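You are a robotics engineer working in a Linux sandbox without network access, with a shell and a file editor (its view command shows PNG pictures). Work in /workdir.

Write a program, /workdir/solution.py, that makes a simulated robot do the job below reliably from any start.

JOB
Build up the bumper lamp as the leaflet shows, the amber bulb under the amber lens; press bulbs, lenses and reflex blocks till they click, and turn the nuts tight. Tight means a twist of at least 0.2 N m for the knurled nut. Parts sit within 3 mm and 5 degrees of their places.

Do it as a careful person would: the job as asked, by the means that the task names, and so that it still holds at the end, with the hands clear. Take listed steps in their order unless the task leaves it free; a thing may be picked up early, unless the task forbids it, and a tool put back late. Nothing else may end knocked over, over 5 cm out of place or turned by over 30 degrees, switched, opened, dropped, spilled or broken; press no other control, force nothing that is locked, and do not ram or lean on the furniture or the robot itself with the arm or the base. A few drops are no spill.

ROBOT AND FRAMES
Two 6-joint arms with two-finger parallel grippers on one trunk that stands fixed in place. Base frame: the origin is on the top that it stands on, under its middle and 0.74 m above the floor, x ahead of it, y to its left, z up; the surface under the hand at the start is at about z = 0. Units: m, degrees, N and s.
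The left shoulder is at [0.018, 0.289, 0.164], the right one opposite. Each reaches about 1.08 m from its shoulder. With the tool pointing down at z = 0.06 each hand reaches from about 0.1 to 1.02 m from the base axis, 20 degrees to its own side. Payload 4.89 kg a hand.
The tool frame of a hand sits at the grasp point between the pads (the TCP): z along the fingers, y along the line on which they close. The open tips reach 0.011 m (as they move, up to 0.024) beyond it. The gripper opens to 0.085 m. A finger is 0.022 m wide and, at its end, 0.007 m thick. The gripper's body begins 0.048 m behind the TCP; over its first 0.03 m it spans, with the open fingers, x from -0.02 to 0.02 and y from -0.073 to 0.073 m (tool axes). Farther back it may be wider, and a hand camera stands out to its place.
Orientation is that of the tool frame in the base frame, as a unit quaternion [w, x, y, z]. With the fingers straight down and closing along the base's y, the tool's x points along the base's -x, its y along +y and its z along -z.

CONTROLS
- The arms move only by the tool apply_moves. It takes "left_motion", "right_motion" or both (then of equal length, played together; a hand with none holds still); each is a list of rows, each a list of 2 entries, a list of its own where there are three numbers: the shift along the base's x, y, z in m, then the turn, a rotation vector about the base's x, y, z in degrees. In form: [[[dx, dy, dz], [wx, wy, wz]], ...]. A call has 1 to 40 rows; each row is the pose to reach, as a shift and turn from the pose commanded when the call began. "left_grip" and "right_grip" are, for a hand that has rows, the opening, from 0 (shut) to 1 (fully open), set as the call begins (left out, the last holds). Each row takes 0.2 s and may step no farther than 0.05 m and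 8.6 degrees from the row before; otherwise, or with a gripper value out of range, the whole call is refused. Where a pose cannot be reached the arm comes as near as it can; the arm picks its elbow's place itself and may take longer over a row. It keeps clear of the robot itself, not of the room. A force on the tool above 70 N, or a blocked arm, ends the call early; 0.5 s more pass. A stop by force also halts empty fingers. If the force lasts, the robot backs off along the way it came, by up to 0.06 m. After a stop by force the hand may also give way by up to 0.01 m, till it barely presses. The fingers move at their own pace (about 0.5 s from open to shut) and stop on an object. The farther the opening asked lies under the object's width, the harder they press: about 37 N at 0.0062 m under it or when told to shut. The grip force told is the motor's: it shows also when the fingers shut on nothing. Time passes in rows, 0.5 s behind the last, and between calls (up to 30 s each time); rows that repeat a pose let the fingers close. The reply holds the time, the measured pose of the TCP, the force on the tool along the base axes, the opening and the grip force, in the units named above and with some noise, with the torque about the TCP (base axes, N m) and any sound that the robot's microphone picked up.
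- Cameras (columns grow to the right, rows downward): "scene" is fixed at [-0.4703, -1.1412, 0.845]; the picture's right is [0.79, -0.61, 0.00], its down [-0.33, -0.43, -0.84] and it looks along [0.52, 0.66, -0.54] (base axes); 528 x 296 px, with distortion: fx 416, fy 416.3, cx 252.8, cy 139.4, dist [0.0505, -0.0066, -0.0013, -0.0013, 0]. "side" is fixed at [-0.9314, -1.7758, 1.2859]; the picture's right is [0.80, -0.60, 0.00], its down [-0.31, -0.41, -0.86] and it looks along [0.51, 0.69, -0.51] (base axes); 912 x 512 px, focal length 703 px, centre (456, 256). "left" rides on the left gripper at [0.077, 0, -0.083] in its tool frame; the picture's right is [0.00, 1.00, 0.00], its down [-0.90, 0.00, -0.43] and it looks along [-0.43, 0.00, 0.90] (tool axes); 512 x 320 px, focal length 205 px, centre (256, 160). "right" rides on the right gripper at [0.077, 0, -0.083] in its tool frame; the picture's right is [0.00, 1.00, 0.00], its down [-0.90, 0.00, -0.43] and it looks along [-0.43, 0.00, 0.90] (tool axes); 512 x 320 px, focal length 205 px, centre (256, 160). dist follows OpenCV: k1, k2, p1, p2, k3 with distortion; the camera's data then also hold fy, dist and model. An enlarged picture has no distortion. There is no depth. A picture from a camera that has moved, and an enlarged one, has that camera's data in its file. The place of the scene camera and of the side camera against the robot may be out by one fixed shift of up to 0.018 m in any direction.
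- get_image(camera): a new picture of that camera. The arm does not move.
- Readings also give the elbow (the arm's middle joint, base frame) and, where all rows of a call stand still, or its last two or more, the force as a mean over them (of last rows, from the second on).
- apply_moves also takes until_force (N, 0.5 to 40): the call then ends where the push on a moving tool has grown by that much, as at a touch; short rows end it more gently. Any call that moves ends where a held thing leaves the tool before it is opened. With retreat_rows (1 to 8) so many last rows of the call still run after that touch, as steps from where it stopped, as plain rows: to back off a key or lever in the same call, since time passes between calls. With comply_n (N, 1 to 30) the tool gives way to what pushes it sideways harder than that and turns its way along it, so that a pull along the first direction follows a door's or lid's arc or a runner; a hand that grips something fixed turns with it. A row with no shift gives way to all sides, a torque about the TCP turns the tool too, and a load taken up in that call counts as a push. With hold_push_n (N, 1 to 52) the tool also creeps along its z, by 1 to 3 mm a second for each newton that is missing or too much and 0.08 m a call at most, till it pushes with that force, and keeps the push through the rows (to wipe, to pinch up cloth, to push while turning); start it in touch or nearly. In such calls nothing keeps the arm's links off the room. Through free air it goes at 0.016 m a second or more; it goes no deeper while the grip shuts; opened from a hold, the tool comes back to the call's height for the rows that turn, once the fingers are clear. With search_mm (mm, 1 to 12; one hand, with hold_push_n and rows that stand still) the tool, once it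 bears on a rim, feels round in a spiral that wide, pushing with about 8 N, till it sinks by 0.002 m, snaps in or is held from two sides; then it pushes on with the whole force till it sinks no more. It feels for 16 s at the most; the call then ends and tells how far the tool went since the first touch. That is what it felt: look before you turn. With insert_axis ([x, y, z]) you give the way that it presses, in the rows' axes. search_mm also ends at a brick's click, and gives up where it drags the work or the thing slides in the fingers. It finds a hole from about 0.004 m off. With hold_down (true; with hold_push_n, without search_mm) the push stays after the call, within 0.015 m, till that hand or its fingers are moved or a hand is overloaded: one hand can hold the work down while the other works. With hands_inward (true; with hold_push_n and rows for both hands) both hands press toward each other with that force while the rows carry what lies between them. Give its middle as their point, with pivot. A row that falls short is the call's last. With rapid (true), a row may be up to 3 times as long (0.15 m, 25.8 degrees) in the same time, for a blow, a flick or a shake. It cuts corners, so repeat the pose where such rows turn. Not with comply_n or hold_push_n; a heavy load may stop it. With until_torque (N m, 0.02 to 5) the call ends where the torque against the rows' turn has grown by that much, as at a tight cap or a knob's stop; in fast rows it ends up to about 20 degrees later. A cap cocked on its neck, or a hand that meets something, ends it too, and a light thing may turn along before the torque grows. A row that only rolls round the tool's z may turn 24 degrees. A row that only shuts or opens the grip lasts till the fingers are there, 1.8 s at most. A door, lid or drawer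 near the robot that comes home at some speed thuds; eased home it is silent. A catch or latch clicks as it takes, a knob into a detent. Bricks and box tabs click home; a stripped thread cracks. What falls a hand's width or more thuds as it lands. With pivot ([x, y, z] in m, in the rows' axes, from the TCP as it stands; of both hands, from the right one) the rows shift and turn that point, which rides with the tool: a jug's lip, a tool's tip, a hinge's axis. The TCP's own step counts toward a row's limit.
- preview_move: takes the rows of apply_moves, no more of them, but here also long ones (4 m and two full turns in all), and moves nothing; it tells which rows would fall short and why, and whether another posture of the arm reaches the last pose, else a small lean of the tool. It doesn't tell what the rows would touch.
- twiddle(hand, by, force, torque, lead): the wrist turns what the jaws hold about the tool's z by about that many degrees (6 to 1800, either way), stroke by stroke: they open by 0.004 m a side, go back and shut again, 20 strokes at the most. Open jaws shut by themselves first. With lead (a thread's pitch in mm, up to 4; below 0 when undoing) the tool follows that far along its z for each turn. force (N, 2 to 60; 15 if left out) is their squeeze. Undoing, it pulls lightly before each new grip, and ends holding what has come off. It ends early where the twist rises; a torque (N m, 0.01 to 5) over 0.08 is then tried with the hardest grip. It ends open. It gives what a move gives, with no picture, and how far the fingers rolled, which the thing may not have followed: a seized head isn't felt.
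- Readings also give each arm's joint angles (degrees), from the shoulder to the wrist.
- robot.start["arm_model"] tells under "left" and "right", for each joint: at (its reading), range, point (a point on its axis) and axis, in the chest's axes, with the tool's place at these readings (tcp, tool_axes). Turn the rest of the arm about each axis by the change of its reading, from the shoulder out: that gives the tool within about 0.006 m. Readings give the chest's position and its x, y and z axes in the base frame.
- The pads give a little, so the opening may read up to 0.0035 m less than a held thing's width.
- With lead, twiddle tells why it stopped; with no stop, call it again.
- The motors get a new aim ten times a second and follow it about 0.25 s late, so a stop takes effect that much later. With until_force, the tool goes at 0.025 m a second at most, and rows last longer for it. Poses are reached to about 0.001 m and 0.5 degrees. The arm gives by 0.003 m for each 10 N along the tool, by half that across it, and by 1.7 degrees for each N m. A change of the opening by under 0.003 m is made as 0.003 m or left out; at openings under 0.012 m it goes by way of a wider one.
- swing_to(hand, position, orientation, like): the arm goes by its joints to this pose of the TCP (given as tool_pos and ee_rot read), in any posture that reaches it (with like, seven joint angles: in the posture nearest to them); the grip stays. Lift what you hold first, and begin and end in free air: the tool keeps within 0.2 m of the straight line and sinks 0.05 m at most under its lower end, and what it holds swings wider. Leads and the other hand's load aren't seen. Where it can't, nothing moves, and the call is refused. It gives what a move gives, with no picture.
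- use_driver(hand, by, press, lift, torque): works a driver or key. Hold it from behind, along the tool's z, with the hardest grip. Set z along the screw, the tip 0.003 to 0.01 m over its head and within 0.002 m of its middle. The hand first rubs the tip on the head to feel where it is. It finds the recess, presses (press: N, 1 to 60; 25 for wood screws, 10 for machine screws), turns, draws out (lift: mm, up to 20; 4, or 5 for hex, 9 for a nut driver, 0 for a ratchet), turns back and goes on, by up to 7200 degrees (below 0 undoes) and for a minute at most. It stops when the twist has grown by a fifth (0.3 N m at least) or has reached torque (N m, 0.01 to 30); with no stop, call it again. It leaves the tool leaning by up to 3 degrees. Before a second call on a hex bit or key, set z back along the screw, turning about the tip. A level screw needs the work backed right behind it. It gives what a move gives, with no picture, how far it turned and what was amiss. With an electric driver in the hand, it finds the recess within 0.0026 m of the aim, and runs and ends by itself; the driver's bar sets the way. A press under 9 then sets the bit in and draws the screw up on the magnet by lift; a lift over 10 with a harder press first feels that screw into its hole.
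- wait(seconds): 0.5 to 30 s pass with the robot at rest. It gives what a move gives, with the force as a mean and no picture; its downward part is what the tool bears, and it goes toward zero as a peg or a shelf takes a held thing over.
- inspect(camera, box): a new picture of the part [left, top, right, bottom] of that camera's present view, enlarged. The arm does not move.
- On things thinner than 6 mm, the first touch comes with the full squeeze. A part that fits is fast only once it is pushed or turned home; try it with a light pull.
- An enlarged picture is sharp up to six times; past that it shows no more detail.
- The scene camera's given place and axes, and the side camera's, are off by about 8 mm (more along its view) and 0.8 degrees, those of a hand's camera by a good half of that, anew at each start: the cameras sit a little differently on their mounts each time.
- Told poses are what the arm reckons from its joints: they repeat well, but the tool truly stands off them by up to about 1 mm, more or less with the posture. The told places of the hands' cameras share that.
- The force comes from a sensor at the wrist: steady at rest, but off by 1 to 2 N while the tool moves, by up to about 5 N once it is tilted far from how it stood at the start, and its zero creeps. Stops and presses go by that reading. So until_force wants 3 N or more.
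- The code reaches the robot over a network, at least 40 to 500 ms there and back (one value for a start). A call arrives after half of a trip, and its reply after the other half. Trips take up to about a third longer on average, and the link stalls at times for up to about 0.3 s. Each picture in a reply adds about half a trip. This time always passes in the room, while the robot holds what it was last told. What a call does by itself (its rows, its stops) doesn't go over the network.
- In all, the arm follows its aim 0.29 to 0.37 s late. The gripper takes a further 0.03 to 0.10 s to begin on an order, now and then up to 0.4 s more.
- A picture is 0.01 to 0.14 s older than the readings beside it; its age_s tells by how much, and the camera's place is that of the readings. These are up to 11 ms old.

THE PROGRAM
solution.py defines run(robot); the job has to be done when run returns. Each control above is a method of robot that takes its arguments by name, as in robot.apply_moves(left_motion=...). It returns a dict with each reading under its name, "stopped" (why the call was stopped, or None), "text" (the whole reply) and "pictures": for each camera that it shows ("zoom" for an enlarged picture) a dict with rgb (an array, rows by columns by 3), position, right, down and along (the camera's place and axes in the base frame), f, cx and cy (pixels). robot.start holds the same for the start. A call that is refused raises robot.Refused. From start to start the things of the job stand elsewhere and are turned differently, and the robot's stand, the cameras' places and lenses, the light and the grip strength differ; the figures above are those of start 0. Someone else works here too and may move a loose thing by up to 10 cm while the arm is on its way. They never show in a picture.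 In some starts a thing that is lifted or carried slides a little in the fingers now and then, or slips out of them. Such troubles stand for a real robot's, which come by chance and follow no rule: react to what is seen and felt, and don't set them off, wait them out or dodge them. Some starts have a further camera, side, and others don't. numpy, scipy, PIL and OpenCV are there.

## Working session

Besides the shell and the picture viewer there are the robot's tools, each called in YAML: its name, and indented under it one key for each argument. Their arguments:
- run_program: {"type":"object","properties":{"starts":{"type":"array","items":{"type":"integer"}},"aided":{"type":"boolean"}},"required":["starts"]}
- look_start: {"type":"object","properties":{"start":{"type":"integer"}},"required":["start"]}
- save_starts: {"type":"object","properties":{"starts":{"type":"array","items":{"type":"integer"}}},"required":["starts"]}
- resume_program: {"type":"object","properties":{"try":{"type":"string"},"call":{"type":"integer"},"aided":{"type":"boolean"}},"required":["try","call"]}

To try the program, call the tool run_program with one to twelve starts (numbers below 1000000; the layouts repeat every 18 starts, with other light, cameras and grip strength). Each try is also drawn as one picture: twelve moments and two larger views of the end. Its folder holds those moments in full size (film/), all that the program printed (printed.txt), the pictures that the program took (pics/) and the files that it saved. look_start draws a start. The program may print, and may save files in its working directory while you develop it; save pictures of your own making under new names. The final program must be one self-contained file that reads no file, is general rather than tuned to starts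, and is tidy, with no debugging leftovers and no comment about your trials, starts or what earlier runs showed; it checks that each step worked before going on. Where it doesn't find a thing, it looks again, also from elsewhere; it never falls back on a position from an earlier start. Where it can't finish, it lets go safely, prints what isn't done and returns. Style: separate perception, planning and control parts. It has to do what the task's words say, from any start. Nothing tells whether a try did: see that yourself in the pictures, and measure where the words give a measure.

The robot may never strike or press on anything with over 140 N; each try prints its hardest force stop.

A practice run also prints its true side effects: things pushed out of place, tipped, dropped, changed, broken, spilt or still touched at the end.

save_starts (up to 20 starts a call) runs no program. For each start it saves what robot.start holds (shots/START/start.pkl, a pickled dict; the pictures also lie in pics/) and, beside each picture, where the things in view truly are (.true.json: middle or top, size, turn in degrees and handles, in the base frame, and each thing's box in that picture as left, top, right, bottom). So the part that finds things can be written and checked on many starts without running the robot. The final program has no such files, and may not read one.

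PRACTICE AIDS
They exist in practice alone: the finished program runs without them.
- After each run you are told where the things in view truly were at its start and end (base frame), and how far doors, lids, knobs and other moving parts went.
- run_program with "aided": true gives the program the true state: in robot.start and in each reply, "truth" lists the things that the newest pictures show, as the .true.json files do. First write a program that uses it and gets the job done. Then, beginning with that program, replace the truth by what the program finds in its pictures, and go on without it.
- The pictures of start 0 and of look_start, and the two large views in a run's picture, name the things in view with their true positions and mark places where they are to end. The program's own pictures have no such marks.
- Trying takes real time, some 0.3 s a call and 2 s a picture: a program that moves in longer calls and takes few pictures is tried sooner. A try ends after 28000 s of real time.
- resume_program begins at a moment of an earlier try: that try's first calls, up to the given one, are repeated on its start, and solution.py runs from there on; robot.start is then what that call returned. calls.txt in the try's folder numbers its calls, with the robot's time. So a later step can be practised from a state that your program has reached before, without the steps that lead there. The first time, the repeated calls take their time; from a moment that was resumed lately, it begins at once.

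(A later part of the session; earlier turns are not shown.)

```bash
cd /workdir && cat src/55_grasp.py src/65_rig.py
```

```text
# ======================================================================================
# Planning: grasps, and setting a part down on the way to take it anew
# ======================================================================================

FINGER_PLAY, TIGHT_PLAY, HOVER, SAG = 0.006, 0.003, 0.05, 0.012
LAST_GAP = 0.008  # so far above the bench a part may be let go where the hand can get no lower
SLANTS = [quarter + slant for quarter in (0, 90, 180, 270) for slant in (0, 20, 35, 40, 45, 50, 55, 70)]


@dataclass(eq=False)
class Grasp:
    """The tool's pose in the part's frame, the width between the pads, and how poor the hold is."""
    tool: np.ndarray
    width: float
    cost: float = 0.0
    play: float = FINGER_PLAY

    @property
    def opening(self):
        return min(FULL_OPENING, self.width + 2 * self.play)

    def can_seat(self, kind):
        """Whether the hand stands over the part well enough to put it in, or to turn it."""
        return kind in BULBS or angle_between(self.tool[:3, 2], -Z) < (6 if kind is NUT else 16)


@dataclass(eq=False)
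class Seat:
    """A place in the housing, x along it in millimetres, and the kind of part that goes there."""
    kind: Kind
    x: float

    def place(self, housing):
        return self.poses(housing)[0][:3, 3]

    def poses(self, housing):
        """The part's poses when it is home; they differ by the part's symmetry."""
        home = housing @ shift(self.x * MM, 0, FITTINGS[self.kind].height * MM)
        return [home @ turn(Z, yaw) for yaw in range(0, 360, 30 if self.kind is NUT else 180)]

    def goals(self, housing):
        """Where the hand may let go of the part, each pose with its cost."""
        return [(raised(home, short * MM), 0.3 * k) for home in self.poses(housing)
                for k, short in enumerate(FITTINGS[self.kind].let_go)]


@dataclass
class Leg:
    """One carry: an arm takes the part by a grasp to a place, which is its seat or a spot on the bench."""
    arm: "Arm"
    grasp: Grasp
    place: np.ndarray
    final: bool
    cost: float


def withdrawn(tools, distance):
    """Tool poses moved off a part: as nearly upwards as the pads' faces allow."""
    closing, out = tools[..., :3, 1], np.array(tools)
    out[..., :3, 3] += distance * unit(Z - closing * closing[..., 2:])
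    return out


def both_ways(tips, approach, closing, width, cost=0.0):
    """The two grasps that bring the fingertips' middle to a point."""
    return [Grasp(pose(np.c_[np.cross(y, approach), y, approach], tips - fingertip(width) * approach), width, cost)
            for y in (closing, -closing)]


def bulb_grasps(thing):
    """By the glass, with the pads upright as the bulb lies and the fingers leaning towards its dome."""
    up, grasps = upper_side(thing.pose), []
    for slant in (-55, -45, -35, -20, 0, 20, 35, 40, 45, 50, 55, 60, 70, 90):
        sin, cos = np.sin(np.radians(slant)), np.cos(np.radians(slant))
        tips = np.clip(PAD_HALF_WIDTH * abs(sin) - 0.0082, -0.006, 0.001) * up
        grasps += both_ways(tips + (0.0075 - 0.003 * sin) * Z, -sin * Z - cos * up, np.cross(Z, up), 0.02)
        grasps += both_ways(tips, sin * np.cross(Z, up) - cos * up, Z, 0.042, 5)
    return grasps


def nut_grasps(thing):
    flat, grasps = abs(thing.pose[2, 2]) > 0.96, []
    for across in ring(1, 0, 12) if flat else [upper_side(thing.pose)]:
        for slant in (0, 20, 40, 45, 50, 60, 90) + (() if flat else (30, 125, 140, 150)):
            sin, cos = np.sin(np.radians(slant)), np.cos(np.radians(slant))
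            tips = (PAD_HALF_WIDTH * sin - 0.004) * cos * Z
            grasps += both_ways(tips, sin * -across - cos * Z, np.cross(Z, across), 0.0255, slant / 40)
    return grasps


def bezel_grasps():
    """Across the frame or else by one rail; so far from the middle that the camera sees the window's end."""
    across = [both_ways(np.array([x, 0, -0.003]), -Z, Y, 0.058, (x / 0.04) ** 2) for x in (0.035, 0.06, 0.09)]
    rails = [both_ways(np.array([0.035, y, -0.003]), -Z, Y, 0.0065, 3) for y in (-0.0257, 0.0257)]
    outward = [grasp for pair in across + rails for grasp in pair if grasp.tool[0, 0] > 0]
    return outward + [Grasp(turn(Z, 180) @ grasp.tool, grasp.width, grasp.cost) for grasp in outward]


def grasps_for(thing):
    kind = thing.kind
    if kind in BULBS:
        return bulb_grasps(thing)
    if kind is NUT:
        return nut_grasps(thing)
    if kind is BEZEL:
        return bezel_grasps()
    grasps = []
    for closing, width in zip(np.eye(3), 2 * kind.half):
        for slant in SLANTS:
            approach = turn(closing, slant)[:3, :3] @ np.roll(closing, 1)
            grasps += both_ways(np.zeros(3), approach, closing, width, 0.3 * bool(slant % 90))
    if kind is REFLECTOR:
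        grasps += both_ways(-0.0015 * Z, -Z, Y, 0.035, -0.3)
    if kind is BLOCK:
        grasps += [grasp for x in (-0.005, 0.005) for grasp in both_ways(x * X + 0.001 * Z, -Z, Y, 0.0432)]
    return grasps


def tight_grasps(thing):
    """Shallower and off-centre grasps with little play, for a part that lies close to other things."""
    size = np.median(thing.kind.half)
    shallow = 0.17 if thing.kind is REFLECTOR else 0.35  # the pads have to get past a reflector's chamfer
    offsets = [(0, 0), (0, shallow)] + [(side, back) for side in (-0.45, 0.45) for back in (0, shallow)]
    return [Grasp(grasp.tool @ shift(side * size, 0, -back * size), grasp.width, grasp.cost + 3 + abs(side) + 2 * back,
                  TIGHT_PLAY)
            for grasp in grasps_for(thing) if (thing.pose @ grasp.tool)[2, 2] < -0.45 for side, back in offsets]


def load_balls(kind, grasp):
    """Balls in the tool frame that make up a held part, also for when it slides down between the pads."""
    radius, points = 0.003, []
    for at, half in kind.boxes:
        ticks = [np.linspace(radius - h, h - radius, int(2 * h / 0.02) + 2) for h in half]
        points.append(carry(inverse(grasp.tool) @ at, list(itertools.product(*ticks))))
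    points = np.concatenate(points)
    return np.pad(np.r_[points, points + SAG * Z], ((0, 0), (0, 1)), constant_values=radius)


def as_set_down(thing, grasp):
    """The thing, turned so as to tell which side will be up on the bench: of an upright bulb, that of the hand."""
    upright_bulb = thing.kind in BULBS and thing.pose[2, 2] > 0.9
    return Thing(thing.kind, DOWN @ inverse(grasp.tool)) if upright_bulb else thing


def low_camera(tools):
    """The cost of taking a part with the camera on the hand's low side, from where it judges poorly."""
    return 3 * np.clip(-tools[..., 2, 0], 0, 1)


def times_tried(tools, tried):
    """For each tool pose, how many of the tried ones are much the same."""
    return sum((np.linalg.norm(tools[:, :3, 3] - old[:3, 3], axis=1) < 0.01)
               & np.all(np.abs(np.sum(tools[:, :3, :3] * old[:3, :3], axis=1)) > 0.97, axis=1) for old in tried)


class Planner:
    """Finds the cheapest chains of carries that bring a part to its seat."""

    EXTRA_CARRY, DEAR_CARRY = 8.0, 14.0

    def __init__(self, rig):
        self.rig, self.world = rig, rig.world

    def costs(self, thing, places, grasps, least=0.004, brush=0.0):
        """How awkward each (arm, place, grasp) is; infinite where it cannot be done.

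        The arm keeps the least room to the robot. At a high cost, the hand may brush things by that much.
        """
        tools = np.array(places)[:, None] @ [grasp.tool for grasp in grasps]
        openings = np.array([grasp.opening for grasp in grasps])
        lean, tip = np.degrees(np.arccos(np.clip(-tools[..., 2, 2], -1, 1))), np.abs(tools[..., 2, 1])
        own = (lean / 45) ** 2 + 10 * tip ** 2 + [grasp.cost for grasp in grasps]
        costs = np.tile(np.where((lean < 62) & (tip < 0.75), own, np.inf), (2, 1, 1))
        for arm, table in zip(self.rig.arms, costs):
            space = self.rig.space(arm, [thing])
            for opening, height in itertools.product(np.unique(openings), (0.003, HOVER)):
                balls = hand_balls(opening)
                balls[balls[:, 3] > 0.005, 3] += 0.003
                chosen = np.isfinite(table) & (openings == opening)
                things, robot = space.room(withdrawn(tools[chosen], height), balls)
                cramp = 20 * np.exp(-things / 0.002) + 30 * (things < 0) + 4 * np.exp(-robot / 0.005)
                table[chosen] += np.where((things > -brush * (height < HOVER)) & (robot > least), cramp, np.inf)
            table += 1.5 * np.linalg.norm(tools[..., :2, 3] - arm.chain.base[:2], axis=-1) ** 2
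        return costs

    def blindness(self):
        """For each arm, the cost of working at the housing, which cannot be done without a camera."""
        return np.array([[0.0 if arm.sees else np.inf] for arm in self.rig.arms])

    def spots(self, thing, count):
        """Roomy places on the bench: towards the housing, between the arms, and beside the part."""
        grid = MAP_POINTS[::5, ::5].reshape(-1, 3) + 0.005 * Z
        grid = grid[box_distance(grid, self.world.bench()) < -0.06]
        boxes = self.world.boxes([thing]) + [(shift(spot), np.full(3, 0.035)) for spot in self.world.unclear]
        room = np.min([box_distance(grid, box) for box in boxes], axis=0)
        room -= np.hypot(*thing.kind.half[:2])
        feet = np.min([np.linalg.norm(grid[:, :2] - arm.chain.base[:2], axis=1) for arm in self.rig.arms], axis=0)
        feet = np.minimum(feet, np.linalg.norm(grid[:, :2], axis=1) + 0.1)
        merit = np.where(room > 0.015, 8 * np.minimum(room, 0.07) + 3 * np.minimum(feet, 0.3), -np.inf)
        housing, between = self.world.housing.at, np.array([0.3, 0, 0])
        spots = []
        for anchor in ((thing.at + housing) / 2, between, thing.at, between, housing)[:count]:
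            if np.isfinite(merit.max()):
                spots.append(grid[np.argmax(merit - 1.5 * np.linalg.norm(grid - anchor, axis=1))] * [1, 1, 0])
                merit[np.linalg.norm(grid - spots[-1], axis=1) < 0.1] = -np.inf
        return spots

    def stops(self, thing, grasp, count, any_face=False):
        """Poses in which the part can be left on the bench."""
        kind, rests = thing.kind, [laid_flat(thing.kind, as_set_down(thing, grasp).pose)]
        if kind not in BULBS and rests[0][2, 2] < 0.9:
            rests.append(shift(kind.half[2] * Z))
        if kind not in BULBS and (any_face or thing.pose[2, 2] < -0.5 or np.abs(thing.pose[2, :3]).max() < 0.9):
            rests += [rest @ turn(Z, flip) for rest in kind.rests[1:3] for flip in (0, 180)]
        return [shift(spot) @ turn(Z, yaw) @ rest
                for spot in self.spots(thing, count) for rest in rests for yaw in range(0, 360, 30)]

    def leg_to_bench(self, arm, thing, grasp):
        """The easiest carry that gets a held part out of the hand."""
        stops = self.stops(thing, grasp, 5, any_face=True)
        lifted = [raised(stop, LAST_GAP / 2) for stop in stops]
        costs = self.costs(thing, lifted, [grasp])[self.rig.arms.index(arm), :, 0] if stops else [np.inf]
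        if np.isinf(min(costs)):
            raise NoWay(f"there is no room for the {thing.kind.name}")
        return Leg(arm, grasp, stops[np.argmin(costs)], False, min(costs))

    def fits_there(self, arm, thing, place, grasp):
        return np.isfinite(self.costs(thing, [place], [grasp])[self.rig.arms.index(arm)]).all()

    def top_touches(self, thing):
        """(arm, tool pose) for the ways to put shut fingertips on a part in its seat, the best first."""
        top = thing.kind.half[2] * Z
        grasps = [grasp for closing in ring(1, 0, 8)[:4] for grasp in both_ways(top, -Z, closing, 0.0)]
        costs = self.costs(thing, [thing.pose], grasps)[:, 0]
        costs += self.blindness() + [[2.0 * (arm is not self.rig.working)] for arm in self.rig.arms]
        return [(self.rig.arms[a], thing.pose @ grasps[g].tool)
                for a, g in sorted(zip(*np.nonzero(np.isfinite(costs))), key=lambda index: costs[index])]

    def best_leg(self, thing, seat, held=None, by_bench=False):
        """The first carry of the best way to the seat, or None. held is the arm and the grasp that hold the part."""
        if held:
            first = np.array([[0.0 if arm is held[0] else np.inf] for arm in self.rig.arms])
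            return self._best_leg(thing, seat, [held[1]], first, by_bench)
        legs = []
        for grasps, brush in ((grasps_for(thing), 0.0), (tight_grasps(thing), 0.003)):
            if grasps and all(leg.cost > 3 * self.EXTRA_CARRY for leg in legs):
                tools = thing.pose @ [grasp.tool for grasp in grasps]
                first = self.costs(thing, [thing.pose], grasps, -0.025, brush)[:, 0]
                first += low_camera(tools) + times_tried(tools, self.world.grips_tried) ** 3
                chosen = np.argsort(first.min(axis=0))[:min(200, np.isfinite(first).any(axis=0).sum())]
                starts = [grasps[g] for g in chosen]
                if starts and (leg := self._best_leg(thing, seat, starts, first[:, chosen], by_bench)):
                    legs.append(leg)
        return min(legs, key=lambda leg: leg.cost, default=None)

    def _best_leg(self, thing, seat, starts, first, by_bench):
        """first holds the cost for each arm of having the part in each of the starting grasps."""
        places, extra = map(list, zip(*seat.goals(self.world.housing.pose)))
        seat_count = len(places)

        def seating(grasps):
            costs = self.costs(thing, places[:seat_count], grasps) + (self.blindness() + extra)[..., None]
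            return costs + [0 if grasp.can_seat(thing.kind) else np.inf for grasp in grasps]

        totals = direct = first[:, None] + seating(starts) + (np.inf if by_bench else 0)
        for count, enough in ((2, self.DEAR_CARRY), (5, np.inf)):
            if totals.min() < enough or not (stops := self.stops(thing, starts[0], count)):
                break
            grasps = grasps_for(as_set_down(thing, starts[0]))
            there, final = self.costs(thing, stops, grasps), seating(grasps).min(axis=1, keepdims=True)
            taking = there + low_camera(np.array(stops)[:, None] @ [grasp.tool for grasp in grasps])
            detour = np.linalg.norm(np.array(stops)[:, :3, 3] - thing.at, axis=1) + self.EXTRA_CARRY
            onward = final
            for _ in range(3):
                rest = (taking + onward).min(axis=(0, 2)) + detour
                onward = np.minimum(final, (there + rest[:, None]).min(axis=1, keepdims=True))
            places = places[:seat_count] + stops
            totals = np.concatenate([direct, first[:, None] + self.costs(thing, stops, starts) + rest[:, None]], axis=1)
        if np.isinf(totals.min()):
            return None
        a, p, g = np.unravel_index(np.argmin(totals), totals.shape)
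        return Leg(self.rig.arms[a], starts[g], places[p], p < seat_count, totals.min())


def viewpoint(point, distance, yaw, pitch):
    """The tool pose whose camera sees a point from that far, looking along yaw and pitch from straight down."""
    tool = tool_at([0, 0, 0], yaw, 17.5 - pitch)
    camera = tool @ CAMERA_MOUNT @ turn(X, 8)
    return shift(point - distance * camera[:3, 2] - camera[:3, 3]) @ tool


class Rig:
    """Both arms and the ways to move and look with them. One arm works while the other waits aside."""

    def __init__(self, robot, world):
        self.robot, self.world, self.readings = robot, world, dict(robot.start, sounds="")
        self.arms = [Arm(robot, hand, self.readings) for hand in HANDS]
        self.working = None

    @property
    def seeing_arms(self):
        return [arm for arm in self.arms if arm.sees]

    def other(self, arm):
        return self.arms[1 - self.arms.index(arm)]

    def arm_of(self, picture):
        return self.arms[HANDS.index(picture.hand)]

    def clicks(self):
        """How many parts have been heard to snap in, less those heard to pop out."""
        return self.readings["sounds"].count("snap") - self.readings["sounds"].count("pop")

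    def as_seen_by(self, arm, at):
        """A pose at the housing, allowing for how that arm stands off its readings there."""
        return arm.housing @ inverse(self.world.housing.pose) @ at

    def space(self, arm, without=(), planned=True):
        """The arm's free space: with the other arm where it is, or where it is planned to wait."""
        other = self.other(arm)
        joints = WAITING_JOINTS if planned else other.joints
        bumps = [(shift(*at[:2], 0), np.array([0.03, 0.03, at[2] + 0.02])) for at in arm.bumps]
        return Space(arm.chain, other.chain, joints, self.world.boxes(without) + bumps, arm.barred)

    def room_below(self, arm, tool, held):
        """How far the hand can go straight down from a pose."""
        stride = 0.0005
        way = arm.chain.joints([raised(tool, -depth) for depth in np.arange(0, tool[2, 3] + stride, stride)])
        free = self.space(arm, [held]).gaps(way, hand_balls(arm.opening))[0] > 0.001
        return stride * np.argmin(np.r_[free, False])

    def drive(self, arm, target, grip=None, load=np.zeros((0, 4)), without=(), onward=()):
        """Takes the tool to a pose by a free way. Near the robot itself, that and the onward poses are previewed."""
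        balls = np.r_[hand_balls(arm.opening), hand_balls(arm.opening if grip is None else grip), load]
        space, goal = self.space(arm, without, False), arm.chain.joints(target)[0]
        way = None if np.isnan(goal[0]) else space.route(arm.joints, goal, balls, arm.trail)
        poses = way and arm.along(way)
        close = space.room([target, *onward], balls)[1].min() < 0.007
        if way is None or (close and not arm.in_reach(poses + list(onward), grip)):
            raise NoWay(f"no free way for the {arm.hand} arm")
        arm.follow(poses, grip)
        arm.trail += way

    def stand_aside(self, arm):
        try:
            if gap_between(arm.tool, arm.waiting_pose)[0] > 0.01:
                self.drive(arm, arm.waiting_pose)
        except NoWay:
            raise Trouble(f"the {arm.hand} arm is hemmed in") from None

    def travel(self, arm, target, **options):
        self.stand_aside(self.other(arm))
        self.working = arm
        self.drive(arm, target, **options)

    def rods(self, arm, joints, other_joints):
        other = self.other(arm)
        groups = [[part[0] if part.ndim == 3 else part for part in a.chain.rods(q)]
                  for a, q in ((arm, joints), (other, other_joints))]
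        return [np.concatenate(part) for part in zip(*groups, hand_rods(other.chain.tool(other_joints)[0]), MAST_RODS)]

    def view(self, arm, joints):
        """What the arm's camera would see from a posture."""
        tool, rods = arm.chain.tool(joints)[0], self.rods(arm, joints, WAITING_JOINTS)
        return View(tool @ CAMERA_MOUNT @ arm.camera_fix, arm.focal, tool, FULL_OPENING, rods)

    def viewpoints(self, arm, points, distance, directions, without=(), share=0.85):
        """Those poses for (yaw, pitch) directions that the arm can take and that show that share of the points."""
        tools = [viewpoint(np.mean(points, axis=0), distance, *direction) for direction in directions]
        things, robot = self.space(arm).room(tools, hand_balls(FULL_OPENING))
        others = self.world.others(*without)
        for tool, fine in zip(tools, (things > 0.015) & (robot > 0.005)):
            if fine and self.view(arm, arm.chain.joints(tool)[0]).shows(points, others).mean() > share:
                yield tool

    def picture(self, arm, around=None):
        """A picture from the arm's camera; enlarged to the points, if any are given."""
        if around is None:
            data = self.robot.get_image(camera=arm.hand)["pictures"][arm.hand]
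        else:
            view = View(arm.tool @ CAMERA_MOUNT @ arm.camera_fix, arm.focal, arm.tool, arm.opening, None)
            pixels = view.project(around).clip(0, WIDE_SIZE)
            low, high = pixels.min(axis=0), pixels.max(axis=0)
            size = WIDE_SIZE * np.clip(np.max((high - low) / WIDE_SIZE), 1 / 6, 0.99)
            low = np.clip((low + high - size) / 2, 0, WIDE_SIZE - size)
            box = np.r_[low, low + size].round().astype(int).tolist()
            data = self.robot.inspect(camera=arm.hand, box=box)["pictures"]["zoom"]
        rods = self.rods(arm, arm.joints, self.other(arm).joints)
        return Picture(data, arm.camera_fix, arm.hand, arm.tool, arm.opening, rods)
```

```bash
cd /workdir && cat exp/common.py exp/drop2.py exp/midway.py build.py; cat src/00_head.py
```

```text
import pickle, time, os
KEPT=[]
def to_step(p): return np.r_[p[:3, 3], rotvec(p[:3, :3])]
Arm.force=property(lambda self: np.array(self.readings[self.hand + "_force"]))
T0=time.time()
def dump(obj,name):
    pickle.dump(obj,open(name,'wb'))
def pd(p):
    d=dict(p.__dict__)
    return {k:d[k] for k in('rgb','told','pose','f','centre','hand','tool','opening','rods','size')}
def keep(name,pictures,**extra):
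    for p in pictures: KEPT.append(dict(pd(p),name=name,call=CALLS[0],truth=TRUTH[0],**extra))
LOG=open('log.txt','w'); REPLIES=open('replies.txt','w')
CALLS=[0]; TRUTH=[None]
def _fmt(x):
    if isinstance(x,np.ndarray):
        if x.shape==(4,4): x=to_step(x)
        if x.shape==(6,): return '['+' '.join('%.1f'%v for v in x*[1e3,1e3,1e3,1,1,1])+']'
        return '['+' '.join('%.4g'%v for v in x.ravel())+']'
    if isinstance(x,(tuple,list)): return '('+' '.join(_fmt(v) for v in x)+')'
    if isinstance(x,(float,np.floating)): return '%.4g'%x
    return str(x)
def note(*a):
    LOG.write('%4.0f #%d '%(time.time()-T0,CALLS[0])+' '.join(_fmt(x) for x in a)+'\n'); LOG.flush()
class Spy:
    def __init__(self,robot,start=None):
        self._r=robot; self.start=start or robot.start; self.Refused=robot.Refused; self.last=None
    def __getattr__(self,name):
        f=getattr(self._r,name)
        def g(**k):
            CALLS[0]+=1
            REPLIES.write('#%d %s %s\n'%(CALLS[0],name,{a:(len(b) if a.endswith('motion') else b) for a,b in k.items()}))
            r=f(**k)
            if r.get('truth'): TRUTH[0]=r['truth']
            if name not in('inspect','get_image'): REPLIES.write('   '+r['text'].replace('\n',' | ')+'\n')
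            REPLIES.flush(); return r
        return g
KINDS={k.name:k for k in list(KIT)+[BEZEL,HOUSING,LEAFLET]+list(PROPS)}
def save_state(rig,tag=None):
    st=rig.robot.start
    dump(dict(call=CALLS[0],things=[dict(t.__dict__,kind=t.kind.name) for t in rig.world.things],
      arms=[{k:getattr(a,k) for k in('camera_fix','housing','aim')} for a in rig.arms],
      colours=rig.world.bay_colours,readings={k:v for k,v in rig.readings.items() if k not in('pictures','truth')},
      start={'arm_model':st['arm_model'],'chest position':st['chest position'],'pictures':{h:{'f':st['pictures'][h]['f'],'rgb':st['pictures'][h]['rgb'][::16,::16]} for h in HANDS}}),'state_%d.pkl'%CALLS[0])
    note('STATE',tag)
def load_state(robot,path):
    s=pickle.load(open(path,'rb')); CALLS[0]=s['call']
    start={**s['readings'],**{k:v for k,v in robot.start.items() if k!='pictures'},**s['start']}
    for h in HANDS: start['pictures'][h].setdefault('rgb',np.full((4,4,3),100))
    world=World(); world.unexplored=[]; world.bay_colours=s.get('colours',['white','red','amber'])
    world.things=[Thing(**dict(t,kind=KINDS[t['kind']])) for t in s['things']]; world.housing=world.things[0]
    rig=Rig(Spy(robot,start),world)
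    for a,d in zip(rig.arms,s['arms']): a.__dict__.update(d)
    return rig
_run,_fill,_begin=run,Job.fill,Job.begin
def _fill2(self,seat):
    note('=====',seat.kind.name,seat.x); _fill(self,seat); save_state(self.rig)
def _begin2(self):
    _begin(self); save_state(self.rig)
Job.fill,Job.begin=_fill2,_begin2
def carry_on(rig):
    job=Job(rig); w=rig.world
    for seat in seats_in_order(w.bay_colours)[sum(t.fitted for t in w.things):]: job.fill(seat)
    job.finish()
def run(robot):
    try: _run(Spy(robot)); note('END')
    finally: dump(KEPT,'kept.pkl')
def true_near(at):
    tr=TRUTH[0]
    if not tr: return None
    ts=tr['things'] if isinstance(tr,dict) else tr
    t=min(ts,key=lambda t:np.linalg.norm(np.array(t['centre'])-at))
    return t['name'],(at-t['centre'])*1000,t.get('yaw'),t.get('tilt')
_add=World.add
def _add2(self,thing):
    note('ADD',thing.kind.name,thing.pose,thing.pose[2,:3],true_near(thing.at)); _add(self,thing)
World.add=_add2
import random
RNG=random.Random(); DROPS={}
P_DROP,MAX_DROPS=0.6,1
_deliver=Worker.deliver
def _deliver2(self,leg,seat):
    arm,thing,grasp=self.held
    key=seat and (seat.kind.name,seat.x)
    if not(seat and DROPS.get(key,0)<MAX_DROPS and (RNG.random()<P_DROP or thing.kind is BEZEL)): return _deliver(self,leg,seat)
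    DROPS[key]=DROPS.get(key,0)+1
    def follow(poses,grip=None):
        del arm.follow
        k=RNG.choice([RNG.randint(0,len(poses)),max(0,len(poses)-RNG.randint(0,3))])
        if k: arm.follow(poses[:k],grip)
        note('DROP',thing.kind.name,k,len(poses),arm.tool@inverse(grasp.tool))
        arm.play(poses[k:k+1] or [arm.aim],min(0.085,grasp.width+0.008))
        raise Trouble('let go on purpose')
    arm.follow=follow
    try: return _deliver(self,leg,seat)
    finally: arm.__dict__.pop('follow',None)
Worker.deliver=_deliver2

_print=print
def print(text):
    if 'on purpose' not in text and 'slipped out' not in text: _print(text)
N_FITTED=7
_identify=Scout.identify
def _identify2(self,survey,centre=None):
    w=self.world
    if not any(t.fitted for t in w.things):
        for seat in seats_in_order(w.bay_colours)[:N_FITTED]:
            w.things.append(Thing(seat.kind,seat.poses(w.housing.pose)[0],True,True))
    _identify(self,survey,centre)
Scout.identify=_identify2
def run(robot):
    s=pickle.load(open('/workdir/shots/816/start.pkl','rb'))
    start={**s,**{k:v for k,v in robot.start.items() if k!='pictures'}}
    try:
        job=Job(Rig(Spy(robot,start),World())); job.begin()
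        for seat in seats_in_order(job.world.bay_colours)[N_FITTED:N_FITTED+2]: job.fill(seat)
        job.finish()
    finally: dump(KEPT,'kept.pkl')
import sys,glob,re
# usage: build.py lib | final | [extra files...]   (extra files are appended; they may redefine run)
txt=''.join(open(f).read() for f in sorted(glob.glob('/workdir/src/*.py')))
open('/workdir/lib.py','w').write(txt)
clean=''.join(l for l in txt.splitlines(True) if not re.match(r'\s*(note|keep)\(',l))
compile(clean,'final.py','exec'); open('/workdir/tmp/final.py','w').write(clean)
if sys.argv[1:]==['lib']: sys.exit()
if sys.argv[1:]==['final']: txt=clean
else:
    for f in sys.argv[1:]: txt+='\n\n'+open(f).read()
compile(txt,'solution.py','exec'); open('/workdir/solution.py','w').write(txt)
"""Builds up the bumper lamp: reflectors, bulbs, lenses, reflex blocks, bezel and nuts.

The hands' cameras are calibrated on the housing, and each part is found by fitting the edges of
its model to their pictures. A part that lies wrongly for its seat is set down and taken anew. It
is measured between the pads, lowered by feel, and then pressed till it clicks or turned till tight.
A part that is not where it was thought to be is looked for.

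The file runs from geometry and models through perception, planning and control to the job itself.
Lengths are in metres, angles in degrees, poses are 4 x 4 matrices.
"""
import copy
import dataclasses
import functools
import itertools
from dataclasses import dataclass, field

import cv2
import numpy as np
from scipy import ndimage
from scipy.optimize import least_squares
from scipy.spatial import ConvexHull
from scipy.spatial.transform import Rotation

MM = 0.001
HANDS = ("left", "right")
X, Y, Z = np.eye(3)


class Trouble(Exception):
    """A step did not work out; the text says what was seen or felt."""


class NoWay(Trouble):
    """A move was given up before it began."""


class Stuck(Trouble):
    """A part would not go into its seat from the grasp in which it is held."""


class Lost(Trouble):
    """A part has to be looked for."""

    def __init__(self, thing, text):
        super().__init__(f"the {thing.kind.name} {text}")
        self.thing = thing


# ======================================================================================
# Geometry
# ======================================================================================

def pose(rot=None, at=(0, 0, 0)):
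    out = np.eye(4)
    if rot is not None:
        out[:3, :3] = rot
    out[:3, 3] = at
    return out


def shift(*vector):
    return pose(at=np.ravel(vector))


def turn(axis, degrees):
    return pose(Rotation.from_rotvec(np.asarray(axis, float) * degrees, degrees=True).as_matrix())


def raised(p, height):
    return shift(0, 0, height) @ p


def inverse(p):
    return pose(p[:3, :3].T, -p[:3, :3].T @ p[:3, 3])


def carry(p, points):
    """Points given in the frame p, expressed in its parent frame."""
    return np.asarray(points) @ p[:3, :3].T + p[:3, 3]


def unit(v):
    return v / np.maximum(np.linalg.norm(v, axis=-1, keepdims=True), 1e-12)


def rotvec(rot):
    return Rotation.from_matrix(rot).as_rotvec(degrees=True)


def from_step(step):
    """The pose of a step: three shifts, then a rotation vector."""
    return pose(Rotation.from_rotvec(step[3:], degrees=True).as_matrix(), step[:3])


def nudge(p, step):
    """The pose p shifted along, and turned on the spot about, its parent's axes."""
    return pose(from_step(step)[:3, :3] @ p[:3, :3], p[:3, 3] + step[:3])


def step_between(a, b):
    """The step by which nudge takes a to b."""
    return np.r_[b[:3, 3] - a[:3, 3], rotvec(b[:3, :3] @ a[:3, :3].T)]


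def gap_between(a, b):
    """How far apart two poses are: (metres, degrees)."""
    step = step_between(a, b)
    return np.linalg.norm(step[:3]), np.linalg.norm(step[3:])


def line_of_poses(a, b, stride, swing):
    """Evenly spaced poses from a (left out) to b."""
    far, angle = gap_between(a, b)
    count = max(1, int(np.ceil(max(far / stride, angle / swing))))
    step = step_between(a, b)
    return [nudge(a, step * k / count) for k in range(1, count + 1)]


def angle_between(u, v):
    return np.degrees(np.arccos(np.clip(unit(u) @ unit(v), -1, 1)))


def corners(half, centre=(0, 0, 0)):
    return np.array(list(itertools.product((-1, 1), repeat=3))) * np.asarray(half) + centre


def ring(radius, z, count=32):
    a = np.arange(count) * 2 * np.pi / count
    return np.c_[radius * np.cos(a), radius * np.sin(a), np.full(count, z)]


def rectangle(half_x, half_y, z, centre=(0, 0)):
    return np.array([[centre[0] + i * half_x, centre[1] + j * half_y, z]
                     for i, j in ((1, 1), (-1, 1), (-1, -1), (1, -1))], float)


def rounded(half_x, half_y, radius, z):
    arc = ring(radius, z, 16) @ turn(Z, 11.25)[:3, :3].T
    radius *= np.cos(np.radians(11.25))
    return arc + np.sign(arc) * [half_x - radius, half_y - radius, 0]


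def level_grid(reach, stride):
    """Level shifts within a circle, nearest first."""
    steps = np.arange(-round(reach / stride), round(reach / stride) + 1) * stride
    grid = np.array([[x, y, 0] for x in steps for y in steps if np.hypot(x, y) <= reach + stride / 2])
    return grid[np.argsort(np.linalg.norm(grid, axis=1), kind="stable")]


def ball_grid(reach, stride):
    """Shifts within a ball, nearest first."""
    level = level_grid(reach, stride)
    grid = np.concatenate([level + z * Z for z in np.unique(level[:, 0])])
    far = np.linalg.norm(grid, axis=1)
    return grid[np.argsort(far, kind="stable")][:np.sum(far <= reach + stride / 4)]


def rod_distance(points, starts, ends, radii):
    """Distances (..., point, rod) from points (..., point, 3) to rods (..., rod, 3)."""
    along = (ends - starts)[..., None, :, :]
    offset = points[..., :, None, :] - starts[..., None, :, :]
    t = np.clip(np.sum(offset * along, -1) / np.sum(along * along, -1), 0, 1)
    return np.linalg.norm(offset - t[..., None] * along, axis=-1) - radii


def box_distance(points, box):
    """Signed distances from points to a box given as (pose, half sizes)."""
    beyond = np.abs((points - box[0][:3, 3]) @ box[0][:3, :3]) - box[1]
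    return np.linalg.norm(np.maximum(beyond, 0), axis=-1) + np.minimum(beyond.max(axis=-1), 0)


def behind_solids(points, eye, solids, slack):
    """Which points are hidden from the eye by convex solids that are shrunk by slack."""
    hidden = np.zeros(len(points), bool)
    for planes in solids:
        slope = (eye - points) @ planes[:, :3].T
        slope[np.abs(slope) < 1e-12] = 1e-12
        cross = -(points @ planes[:, :3].T + planes[:, 3] + slack) / slope
        enter = np.where(slope < 0, cross, 0).max(axis=1).clip(0)
        leave = np.where(slope > 0, cross, 1).min(axis=1).clip(None, 1)
        hidden |= enter < leave
    return hidden


DOWN = pose(np.diag([-1.0, 1.0, -1.0]))


def tool_at(at, yaw=0.0, lean=0.0):
    """A tool pose: fingers down, the wrist leaning away from the camera's side by lean."""
    return shift(at) @ turn(Z, yaw) @ turn(Y, lean) @ DOWN
```

```bash
cd /workdir && cat src/10_shape.py src/60_control.py
```

```text
# ======================================================================================
# Models of the things (sizes in this part are in millimetres)
# ======================================================================================

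ANY, LIGHT, DARK = np.zeros(3), np.full(3, 1 / 3), np.full(3, -1 / 3)
REDDISH, YELLOWISH, BLUISH = np.array([1, -0.5, -0.5]), np.array([0.3, 0.7, -1]), np.array([-1, 0.2, 0.8])
WARM, BRASSY, BRASS_ON_BLACK = np.array([0.9, 0.2, -0.3]), np.array([0, 1.5, -1.5]), np.array([0.13, 1.63, -1.37])


class Shape:
    """The edges by which a thing is seen. An edge's tone tells how its inner side differs in colour."""

    def __init__(self, middle=0.0):
        self.origin = middle * Z
        self.edges = np.zeros((0, 6, 3))  # start, end, the two faces' normals, inward, tone
        self.creases = np.zeros(0, bool)
        self.solids = []

    def _add(self, start, end, first, second, inward, tone, creases):
        columns = (start - self.origin) * MM, (end - self.origin) * MM, first, second, inward, tone
        self.edges = np.r_[self.edges, np.stack(np.broadcast_arrays(*columns), axis=1)]
        self.creases = np.r_[self.creases, np.full(len(start), creases)]
        return self

    def solid(self, points):
        """A convex piece that hides what lies behind it."""
        self.solids.append(np.unique(ConvexHull((points - self.origin) * MM).equations.round(7), axis=0))
        return self

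    def outline(self, points, tone):
        """The outline of a convex piece, from whichever side it is seen."""
        hull = ConvexHull(points)
        face, corner = np.nonzero(hull.neighbors > np.arange(len(hull.simplices))[:, None])
        first, second = hull.equations[face, :3], hull.equations[hull.neighbors[face, corner], :3]
        bent = np.sum(first * second, axis=1) < 0.99999
        start, end = (points[hull.simplices[face, (corner + k) % 3]][bent] for k in (1, 2))
        return self._add(start, end, first[bent], second[bent], -unit(first + second)[bent], tone, False)

    def body(self, points, tone):
        return self.outline(points, tone).solid(points)

    def window(self, points, facing, tone):
        """The rim of an opening that one looks through."""
        following = np.roll(points, -1, axis=0)
        walls = unit(np.cross(Z, following - points))
        return self._add(points, following, facing, walls, -unit(facing + walls), tone, False)

    def lines(self, start, end, facing):
        return self._add(start, end, facing, facing, unit(np.cross(facing, end - start)), ANY, True)

    def loop(self, points, facing, tone=ANY):
        """A flat closed line that shows from the side it is facing."""
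        following = np.roll(points, -1, axis=0)
        inward = unit(np.cross(facing, following - points))
        inward *= np.sign(np.sum(inward * (points.mean(axis=0) - points)))
        return self._add(points, following, facing, facing, inward, tone, True)

    def in_any_light(self):
        """The same shape for when its pale parts may be shaded, and so darker than what is behind them."""
        shape = copy.deepcopy(self)
        shape.edges[shape.edges[:, 5].sum(axis=1) > 0.5, 5] = ANY
        return shape


def block_of(half_x, half_y, low, high, centre=(0, 0)):
    return np.r_[rectangle(half_x, half_y, low, centre), rectangle(half_x, half_y, high, centre)]


def box_of(points):
    low, high = points.min(axis=0) * MM, points.max(axis=0) * MM
    return shift((low + high) / 2), (high - low) / 2


@dataclass(eq=False)
class Kind:
    """A sort of thing: how it looks, the boxes that it fills and the ways in which it can lie."""
    name: str
    colour: str
    shape: Shape
    boxes: list
    rests: list = field(default_factory=lambda: [np.eye(4)])
    yaws: range = range(0, 180, 10)
    pattern: float = 0.0  # the pitch of the pattern by which its top is told from its bottom

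    @property
    def half(self):
        return np.max([np.abs(carry(at, corners(half))).max(axis=0) for at, half in self.boxes], axis=0)


@dataclass(eq=False)
class Thing:
    kind: Kind
    pose: np.ndarray
    fitted: bool = False
    top_known: bool = False
    likeness: float = 1.0  # how well the pictures in which it was found bear out its model

    @property
    def at(self):
        return self.pose[:3, 3]

    @property
    def in_doubt(self):
        """Whether it is still open which end is the top."""
        return bool(self.kind.pattern) and not self.top_known

    def boxes(self):
        return [(self.pose @ at, half) for at, half in self.kind.boxes]

    def corners(self, margin=0.0):
        return np.concatenate([carry(at, corners(half + margin)) for at, half in self.boxes()])

    def skin(self):
        """Points all along the thing's edges."""
        start, end = self.kind.shape.edges[:, 0], self.kind.shape.edges[:, 1]
        return carry(self.pose, np.linspace(start, end, 6, endpoint=False).reshape(-1, 3))


def boxy_part(name, colour, shape, size, pattern=0.0):
    """A part whose origin is its middle and that can lie on any face; the first rest is upright."""
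    half = np.array(size) * MM / 2
    rests = [shift(half[2] * Z), shift(half[1] * Z) @ turn(X, 90), shift(half[0] * Z) @ turn(Y, 90)]
    return Kind(name, colour, shape, [(np.eye(4), half)], rests, pattern=pattern * MM)


def reflector_model():
    shape = Shape(10.25).outline(np.r_[block_of(25.8, 17.5, 0, 19.1), rectangle(24.7, 16.4, 20.5)], ANY)
    rings = [rectangle(25.8, 17.5, 0), rectangle(25.8, 17.5, 19.1), rectangle(24.7, 16.4, 20.5),
             rectangle(23.35, 14.9, 20.5), rectangle(11.5, 7.05, 7.4), rectangle(11.5, 7.05, 0)]
    for k in range(4):
        shape.solid(np.concatenate([points[[k - 1, k]] for points in rings]))
    shape.loop(rings[3], Z).lines(rings[3], rings[4], Z).loop(rings[4], Z)
    shape.loop(rings[0], -Z).loop(rings[5], -Z, DARK)
    kind = boxy_part("reflector", "grey", shape, (51.6, 35, 20.5))
    kind.rests.append(kind.rests[0] @ turn(X, 180))
    return kind


def bulb_shape(tone=None):
    """The black wedge base and the glass; without a tone, the glass only hides what is behind it."""
    profile = ((5.5, 14), (8.9, 18), (9.95, 22), (9.95, 35), (8.1, 39.1), (5.3, 41.1), (1, 42))
    glass = np.concatenate([ring(radius, z, 20) for radius, z in profile])
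    shape = Shape(21).body(np.r_[rectangle(6.8, 1.8, 0), block_of(8, 3, 1.2, 13.9)], DARK).solid(glass)
    return shape if tone is None else shape.outline(glass, tone)


def bulb_model(name, colour, tone):
    rests = [shift(0.01 * Z) @ turn(Y, 90) @ turn(Z, roll) for roll in (0, -45, 45, 90)]
    boxes = [box_of(block_of(10, 10, -7, 21)), box_of(block_of(8, 3, -21, -7))]
    return Kind(name, colour, bulb_shape(tone), boxes, rests, range(0, 360, 12))


def lens_model(colour, tone):
    points = np.r_[rounded(27.9, 19.3, 2.1, 0.9), rounded(29.7, 21.1, 3.9, 3.5), rounded(29.7, 21.1, 3.9, 50.5),
                   rounded(28, 19.4, 2.4, 52.6), rectangle(24.5, 17, 53.7)]
    return boxy_part(colour + " lens", colour, Shape(26.75).body(points, tone), (60, 43.2, 53.5), 3.9)


def reflex_block_model():
    points = np.r_[block_of(10.95, 21.45, 0.3, 23.9), rectangle(8.85, 19.35, 26)]
    return boxy_part("reflex block", "red", Shape(13).body(points, REDDISH), (22, 43.2, 26), 3.0)


def nut_shape(tone):
    return Shape(7.5).body(np.r_[ring(12.1, 0), ring(12.9, 0.8), ring(12.9, 14.2), ring(12.1, 15)], tone)


def nut_model():
    return Kind("nut", "brass", nut_shape(BRASSY), [box_of(block_of(13, 13, -7.5, 7.5))], [shift(0.0075 * Z)], range(1))


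def bezel_model():
    shape = Shape(5.75).outline(np.r_[rounded(167.8, 28.9, 6, 0.2), rounded(167.8, 28.9, 6, 11.3)], DARK)
    pieces = []
    for side, z in ((-1, 0.2), (1, 11.3)):
        shape.window(rectangle(121.8, 22.55, z), side * Z, DARK)
        shape.loop(ring(4, 11.3, 12) + 150 * side * X, Z, DARK)
        pieces += [block_of(165, 3.15, 0.2, 11.3, (0, 25.75 * side)), block_of(23, 27, 0.2, 11.3, (144.8 * side, 0))]
    for piece in pieces:
        shape.solid(piece)
    boxes = [box_of(piece - shape.origin) for piece in pieces]
    return Kind("bezel", "black", shape, boxes, [shift(0.015 * Z)], range(0, 180, 3))


def mirroring(bezel_shape):
    """The bezel for when its window's long walls mirror the bench, so that their top edges show instead."""
    shape, window = copy.deepcopy(bezel_shape), rectangle(121.8, 22.55, 11.3)
    other = np.any(np.abs(shape.edges[:, 3, 1:2]) < 0.999, axis=1) | (np.abs(shape.edges[:, 0, 1]) > 0.025)
    shape.edges, shape.creases = shape.edges[other], shape.creases[other]
    return shape.lines(window[::2], window[1::2], Z)


BAYS, END_BAYS, STUDS = (-64, 0, 64), (-109, 109), (-150, 150)
FLOOR, RIM, SOCKET_TOP, STUD_TOP, STRIP_PLACE = 24, 30.2, 37.5, 55, (37.5, 11.1)
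THREAD_PITCH, THREAD_TURNS = 1.0, 6


def housing_model():
    shape = Shape().body(block_of(168, 28.9, 11.1, RIM), DARK).loop(rectangle(121.7, 23.05, RIM), Z)
    shape.loop(rectangle(189.7, 50.45, 11.1, (0, 6.5)), Z).solid(block_of(189.7, 50.45, 0, 11, (0, 6.5)))
    pieces = [block_of(190, 51, 0, 11, (0, 6.5)), block_of(168, 29, 0, RIM), block_of(187, 19, 0, 25)]
    for x in BAYS:
        shape.loop(rectangle(11.1, 6.7, SOCKET_TOP, (x, 0)), Z, LIGHT)
        shape.loop(rectangle(8.3, 3.3, SOCKET_TOP - 0.2, (x, 0)), Z, DARK)
        shape.loop(rectangle(26.1, 4.6, STRIP_PLACE[1], (x, STRIP_PLACE[0])), Z, X)
        pieces.append(block_of(11.5, 7, FLOOR, SOCKET_TOP + 0.5, (x, 0)))
    for x in STUDS:
        shape.body(np.r_[ring(2.9, RIM, 12), ring(2.9, STUD_TOP, 12)] + x * X, LIGHT)
        pieces.append(block_of(3, 3, RIM, STUD_TOP, (x, 0)))
    facing_the_robot = range(30, 151, 3)  # it is bolted down with its strips toward the front of the bench
    return Kind("housing", "dark", shape, [box_of(piece) for piece in pieces], yaws=facing_the_robot)


def leaflet_model():
    face = np.array([[210, -96.5, 0], [210, 57, 265], [-210, 57, 265], [-210, -96.5, 0]])
    slope = np.degrees(np.arctan2(153.5, 265))
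    shape = Shape().loop(face, turn(X, -slope)[:3, :3] @ -Y, WARM).solid(np.r_[face, rectangle(210, 96.5, 0)])
    slab = shift(face.mean(axis=0) * MM) @ turn(X, -slope) @ shift(0.03 * Y), np.array([213, 33, 153]) * MM
    return Kind("leaflet", "white", shape, [slab, box_of(block_of(213, 25, 0, 268, (0, 75)))])


def prop_model(name, colour, tone, pieces):
    shape = Shape()
    for piece in pieces:
        shape.body(piece, tone)
    return Kind(name, colour, shape, [box_of(piece) for piece in pieces], yaws=range(0, 180, 5))


REFLECTOR, BLOCK, NUT = reflector_model(), reflex_block_model(), nut_model()
BEZEL, HOUSING, LEAFLET = bezel_model(), housing_model(), leaflet_model()
BULBS = CLEAR_BULB, AMBER_BULB = bulb_model("clear bulb", "white", LIGHT), bulb_model("amber bulb", "amber", WARM)
WEDGE, MIRRORING_BEZEL, NUT_ON_LAMP = bulb_shape(), mirroring(BEZEL.shape), nut_shape(BRASS_ON_BLACK)
NUT_TOP = Shape(7.5).loop(ring(12.7, 15), Z, BRASS_ON_BLACK)  # all that shows of a nut whose side mirrors the bezel
LENSES = {colour: lens_model(colour, tone)
          for colour, tone in (("white", LIGHT), ("red", REDDISH), ("amber", YELLOWISH))}
KIT = {REFLECTOR: 3, CLEAR_BULB: 2, AMBER_BULB: 1, **dict.fromkeys(LENSES.values(), 1), BLOCK: 2, BEZEL: 1, NUT: 2}
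PARTS_BOX = prop_model("parts box", "brown", YELLOWISH, [block_of(110, 60, 0, 100)])
PROPS = (PARTS_BOX,
         prop_model("bulb stand", "blue", BLUISH, [block_of(74.5, 24, 0, 4)]
                    + [block_of(12.5, 8, 4, 16, (x, 0)) for x in (-50, 0, 50)]),
         prop_model("bezel rest", "brown", YELLOWISH, [block_of(101, 9, 0, 2)]
                    + [block_of(6.5, 37.5, 0, 12, (x, 0)) for x in (-101, 101)]))


@dataclass
class Fitting:
    """How a part goes in. Heights are those of its middle: at home, and from there up."""
    height: float
    hover: float
    entry: float
    push: float
    slack: float  # so far short of where the hand takes it, the part is in its seat all the same
    clicks: bool = False
    let_go: tuple = (0,)


FITTINGS = {REFLECTOR: Fitting(34.3, 30, 17, 8, 3),
            **dict.fromkeys(BULBS, Fitting(49, 28, 13, 10, 1.6, True, (1.5, 3, 4.5))),
            **dict.fromkeys(LENSES.values(), Fitting(50.75, 64, 10, 10, 4.2, True)),
            BLOCK: Fitting(37, 64, 10, 10, 4.2, True),
            BEZEL: Fitting(36, 58, 28, 10, 3),
            NUT: Fitting(49.3, 30, 18, 5, 3, False, (7,))}


# ======================================================================================
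# Control: moving the arms
# ======================================================================================

ROW_STRIDE, ROW_SWING, ROWS_PER_CALL = 0.045, 8.0, 40
WAITING_JOINTS = np.array([-150.0, -10, 108, 98, 90, 0])


class Arm:
    """One arm with its gripper and camera."""

    def __init__(self, robot, hand, readings):
        self.robot, self.hand, self.readings = robot, hand, readings
        self.chain = Chain(robot.start["arm_model"][hand], robot.start["chest position"])
        self.aim = self.tool
        self.housing = None  # the housing's pose as this arm's camera sees it
        self.trail, self.barred = [], []  # the postures that it came by, and those to which no way was found
        self.bumps = []  # where the tool stood when the arm met something unforeseen
        self.camera_fix, self.focal = np.eye(4), robot.start["pictures"][hand]["f"]
        self.sees = not is_blank(robot.start["pictures"][hand]["rgb"])  # a blind arm only fetches for the other
        self.side = self.chain.mirror[1]
        self.waiting_pose = self.chain.tool(WAITING_JOINTS)[0]

    def mirrored(self, x, y, z, yaw, lean):
        """A pose given for the left arm, as this arm takes it."""
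        return tool_at([x, self.side * y, z], self.side * yaw, lean)

    @property
    def tool(self):
        w, x, y, z = self.readings[self.hand + "_ee_rot"]
        return pose(Rotation.from_quat([x, y, z, w]).as_matrix(), self.readings[self.hand + "_tool_pos"])

    @property
    def joints(self):
        return np.delete(np.array(self.readings[self.hand + "_joint angles"], float), 2)

    @property
    def opening(self):
        return self.readings[self.hand + "_opening"]

    def bar(self, tool):
        """Keeps plans away from a tool pose."""
        self.barred.append(self.chain.joints(tool)[0])

    def grips(self, width):
        return -0.004 < self.opening - width < 0.003 and self.readings[self.hand + "_finger_force"] > 5

    def read(self, reply):
        self.readings.update(reply)
        self.readings["sounds"] += str(reply.get("heard", "")) + " "
        return reply

    def rows(self, poses):
        steps = np.array([step_between(self.aim, p) for p in poses])
        for before, step in zip(steps[:, 3:], steps[1:, 3:]):  # a turn may go on past half a circle
            step[:] = min((step + whole * unit(step) for whole in (0, -360, 360)),
                          key=lambda same: np.linalg.norm(same - before))
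        return [[step[:3].tolist(), step[3:].tolist()] for step in steps]

    def play(self, poses, grip=None, **options):
        """Runs one call through the poses. The aim is what the next call's rows start from."""
        if grip is not None:
            options[self.hand + "_grip"] = float(np.clip(grip / FULL_OPENING, 0, 1))
        try:
            reply = self.read(self.robot.apply_moves(**{self.hand + "_motion": self.rows(poses)}, **options))
        except self.robot.Refused as refusal:
            self.aim = self.tool
            raise Trouble(f"a move of the {self.hand} arm was refused: {refusal}") from None
        if "hold_push_n" in options or "the measured one" in str(reply["stopped"]):
            self.aim = self.tool
        elif reply["stopped"]:
            way = [p for a, b in zip([self.aim] + poses, poses) for p in line_of_poses(a, b, 0.0002, 0.5)]
            self.aim = min(way, key=lambda p: np.dot(gap_between(p, self.tool), [1, 0.0005]))
        else:
            self.aim = poses[-1]
        return reply

    def follow(self, poses, grip=None):
        """Moves through free air. If it meets something there, it goes a little way back."""
        while poses:
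            count = 1
            while count < min(len(poses), ROWS_PER_CALL) and gap_between(self.aim, poses[count])[1] < 160:
                count += 1
            way = [self.aim] + poses[:count]
            stopped = self.play(way[1:], grip)["stopped"]
            poses, grip = poses[count:], None
            if stopped and "held thing" in stopped:
                raise Trouble(f"the {self.hand} hand lost what it held")
            if stopped:
                self.bumps.append(self.tool[:3, 3])
                self.retrace(way)
                raise Trouble(f"the {self.hand} arm was {stopped}")
            lag = step_between(self.aim, self.tool)
            if np.linalg.norm(lag[:3]) > 0.006 or np.linalg.norm(lag[3:]) > 3:
                self.aim = self.tool
                raise Trouble(f"the {self.hand} arm fell short by {np.linalg.norm(lag[:3]):.3f} m")
            self.aim = nudge(self.aim, 0.3 * lag)

    def retrace(self, way):
        """Goes back by a few of the poses along which the tool has come."""
        here = np.argmin([np.dot(gap_between(p, self.tool), [1, 0.005]) for p in way])
        back = [self.aim] + way[max(0, here - 4):max(1, here)][::-1]
        self.play([p for a, b in zip(back, back[1:]) for p in line_of_poses(a, b, ROW_STRIDE, ROW_SWING)])

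    def go(self, target, grip=None, stride=ROW_STRIDE):
        self.follow(line_of_poses(self.aim, target, stride, ROW_SWING), grip)

    def aim_for(self, target):
        """The aim that takes the tool to the target, allowing for how it stands off its aim now."""
        return nudge(self.aim, step_between(self.tool, target))

    def feel(self, target, force, stride):
        """Moves straight to the target, but stops where the push has grown by force. Tells whether it touched."""
        poses = line_of_poses(self.aim, self.aim_for(target), stride, 2)
        return any(self.play(poses[k:k + ROWS_PER_CALL], until_force=force)["stopped"]
                   for k in range(0, len(poses), ROWS_PER_CALL))

        self.play([self.aim], opening)

    def rise(self, height, grip=None):
        self.go(raised(self.aim, height), grip)

    def back_off(self, height):
        """Rises as well as it can, such as out of a push, under which the tool stood off its aim."""
        self.play(line_of_poses(self.aim, raised(self.aim, height), ROW_STRIDE, ROW_SWING))
        self.aim = self.tool

    def twiddle(self, **options):
        reply = self.read(self.robot.twiddle(hand=self.hand, **options))
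        self.aim = self.tool
        return reply

    def along(self, way):
        """Tool poses, one a row, that take the arm through the listed joint angles."""
        fine = np.concatenate([np.linspace(a, b, int(np.max(np.abs(b - a)) / 0.5) + 2)[1:]
                               for a, b in zip(way, way[1:])])
        tools, ends = self.chain.tool(fine), {tuple(joints) for joints in way}
        poses, last, last_joints = [], self.aim, way[0]
        for k, tool in enumerate(tools[:-1]):
            far, angle = gap_between(last, tools[k + 1])
            if (far > ROW_STRIDE or angle > ROW_SWING or tuple(fine[k]) in ends
                    or np.max(np.abs(fine[k + 1] - last_joints)) > 10):
                poses.append(tool)
                last, last_joints = tool, fine[k]
        return poses + [tools[-1]]

    def in_reach(self, poses, grip):
        """Asks the robot whether it can pass through the poses with the fingers at that opening."""
        if grip is not None and abs(grip - self.opening) > 0.004:
            self.set_grip(grip)
        picked = np.unique(np.linspace(0, len(poses) - 1, ROWS_PER_CALL).round().astype(int))
        rows = self.rows(poses)
        reply = self.robot.preview_move(**{self.hand + "_motion": [rows[k] for k in picked]})
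        return "fall short" not in reply["text"]
```

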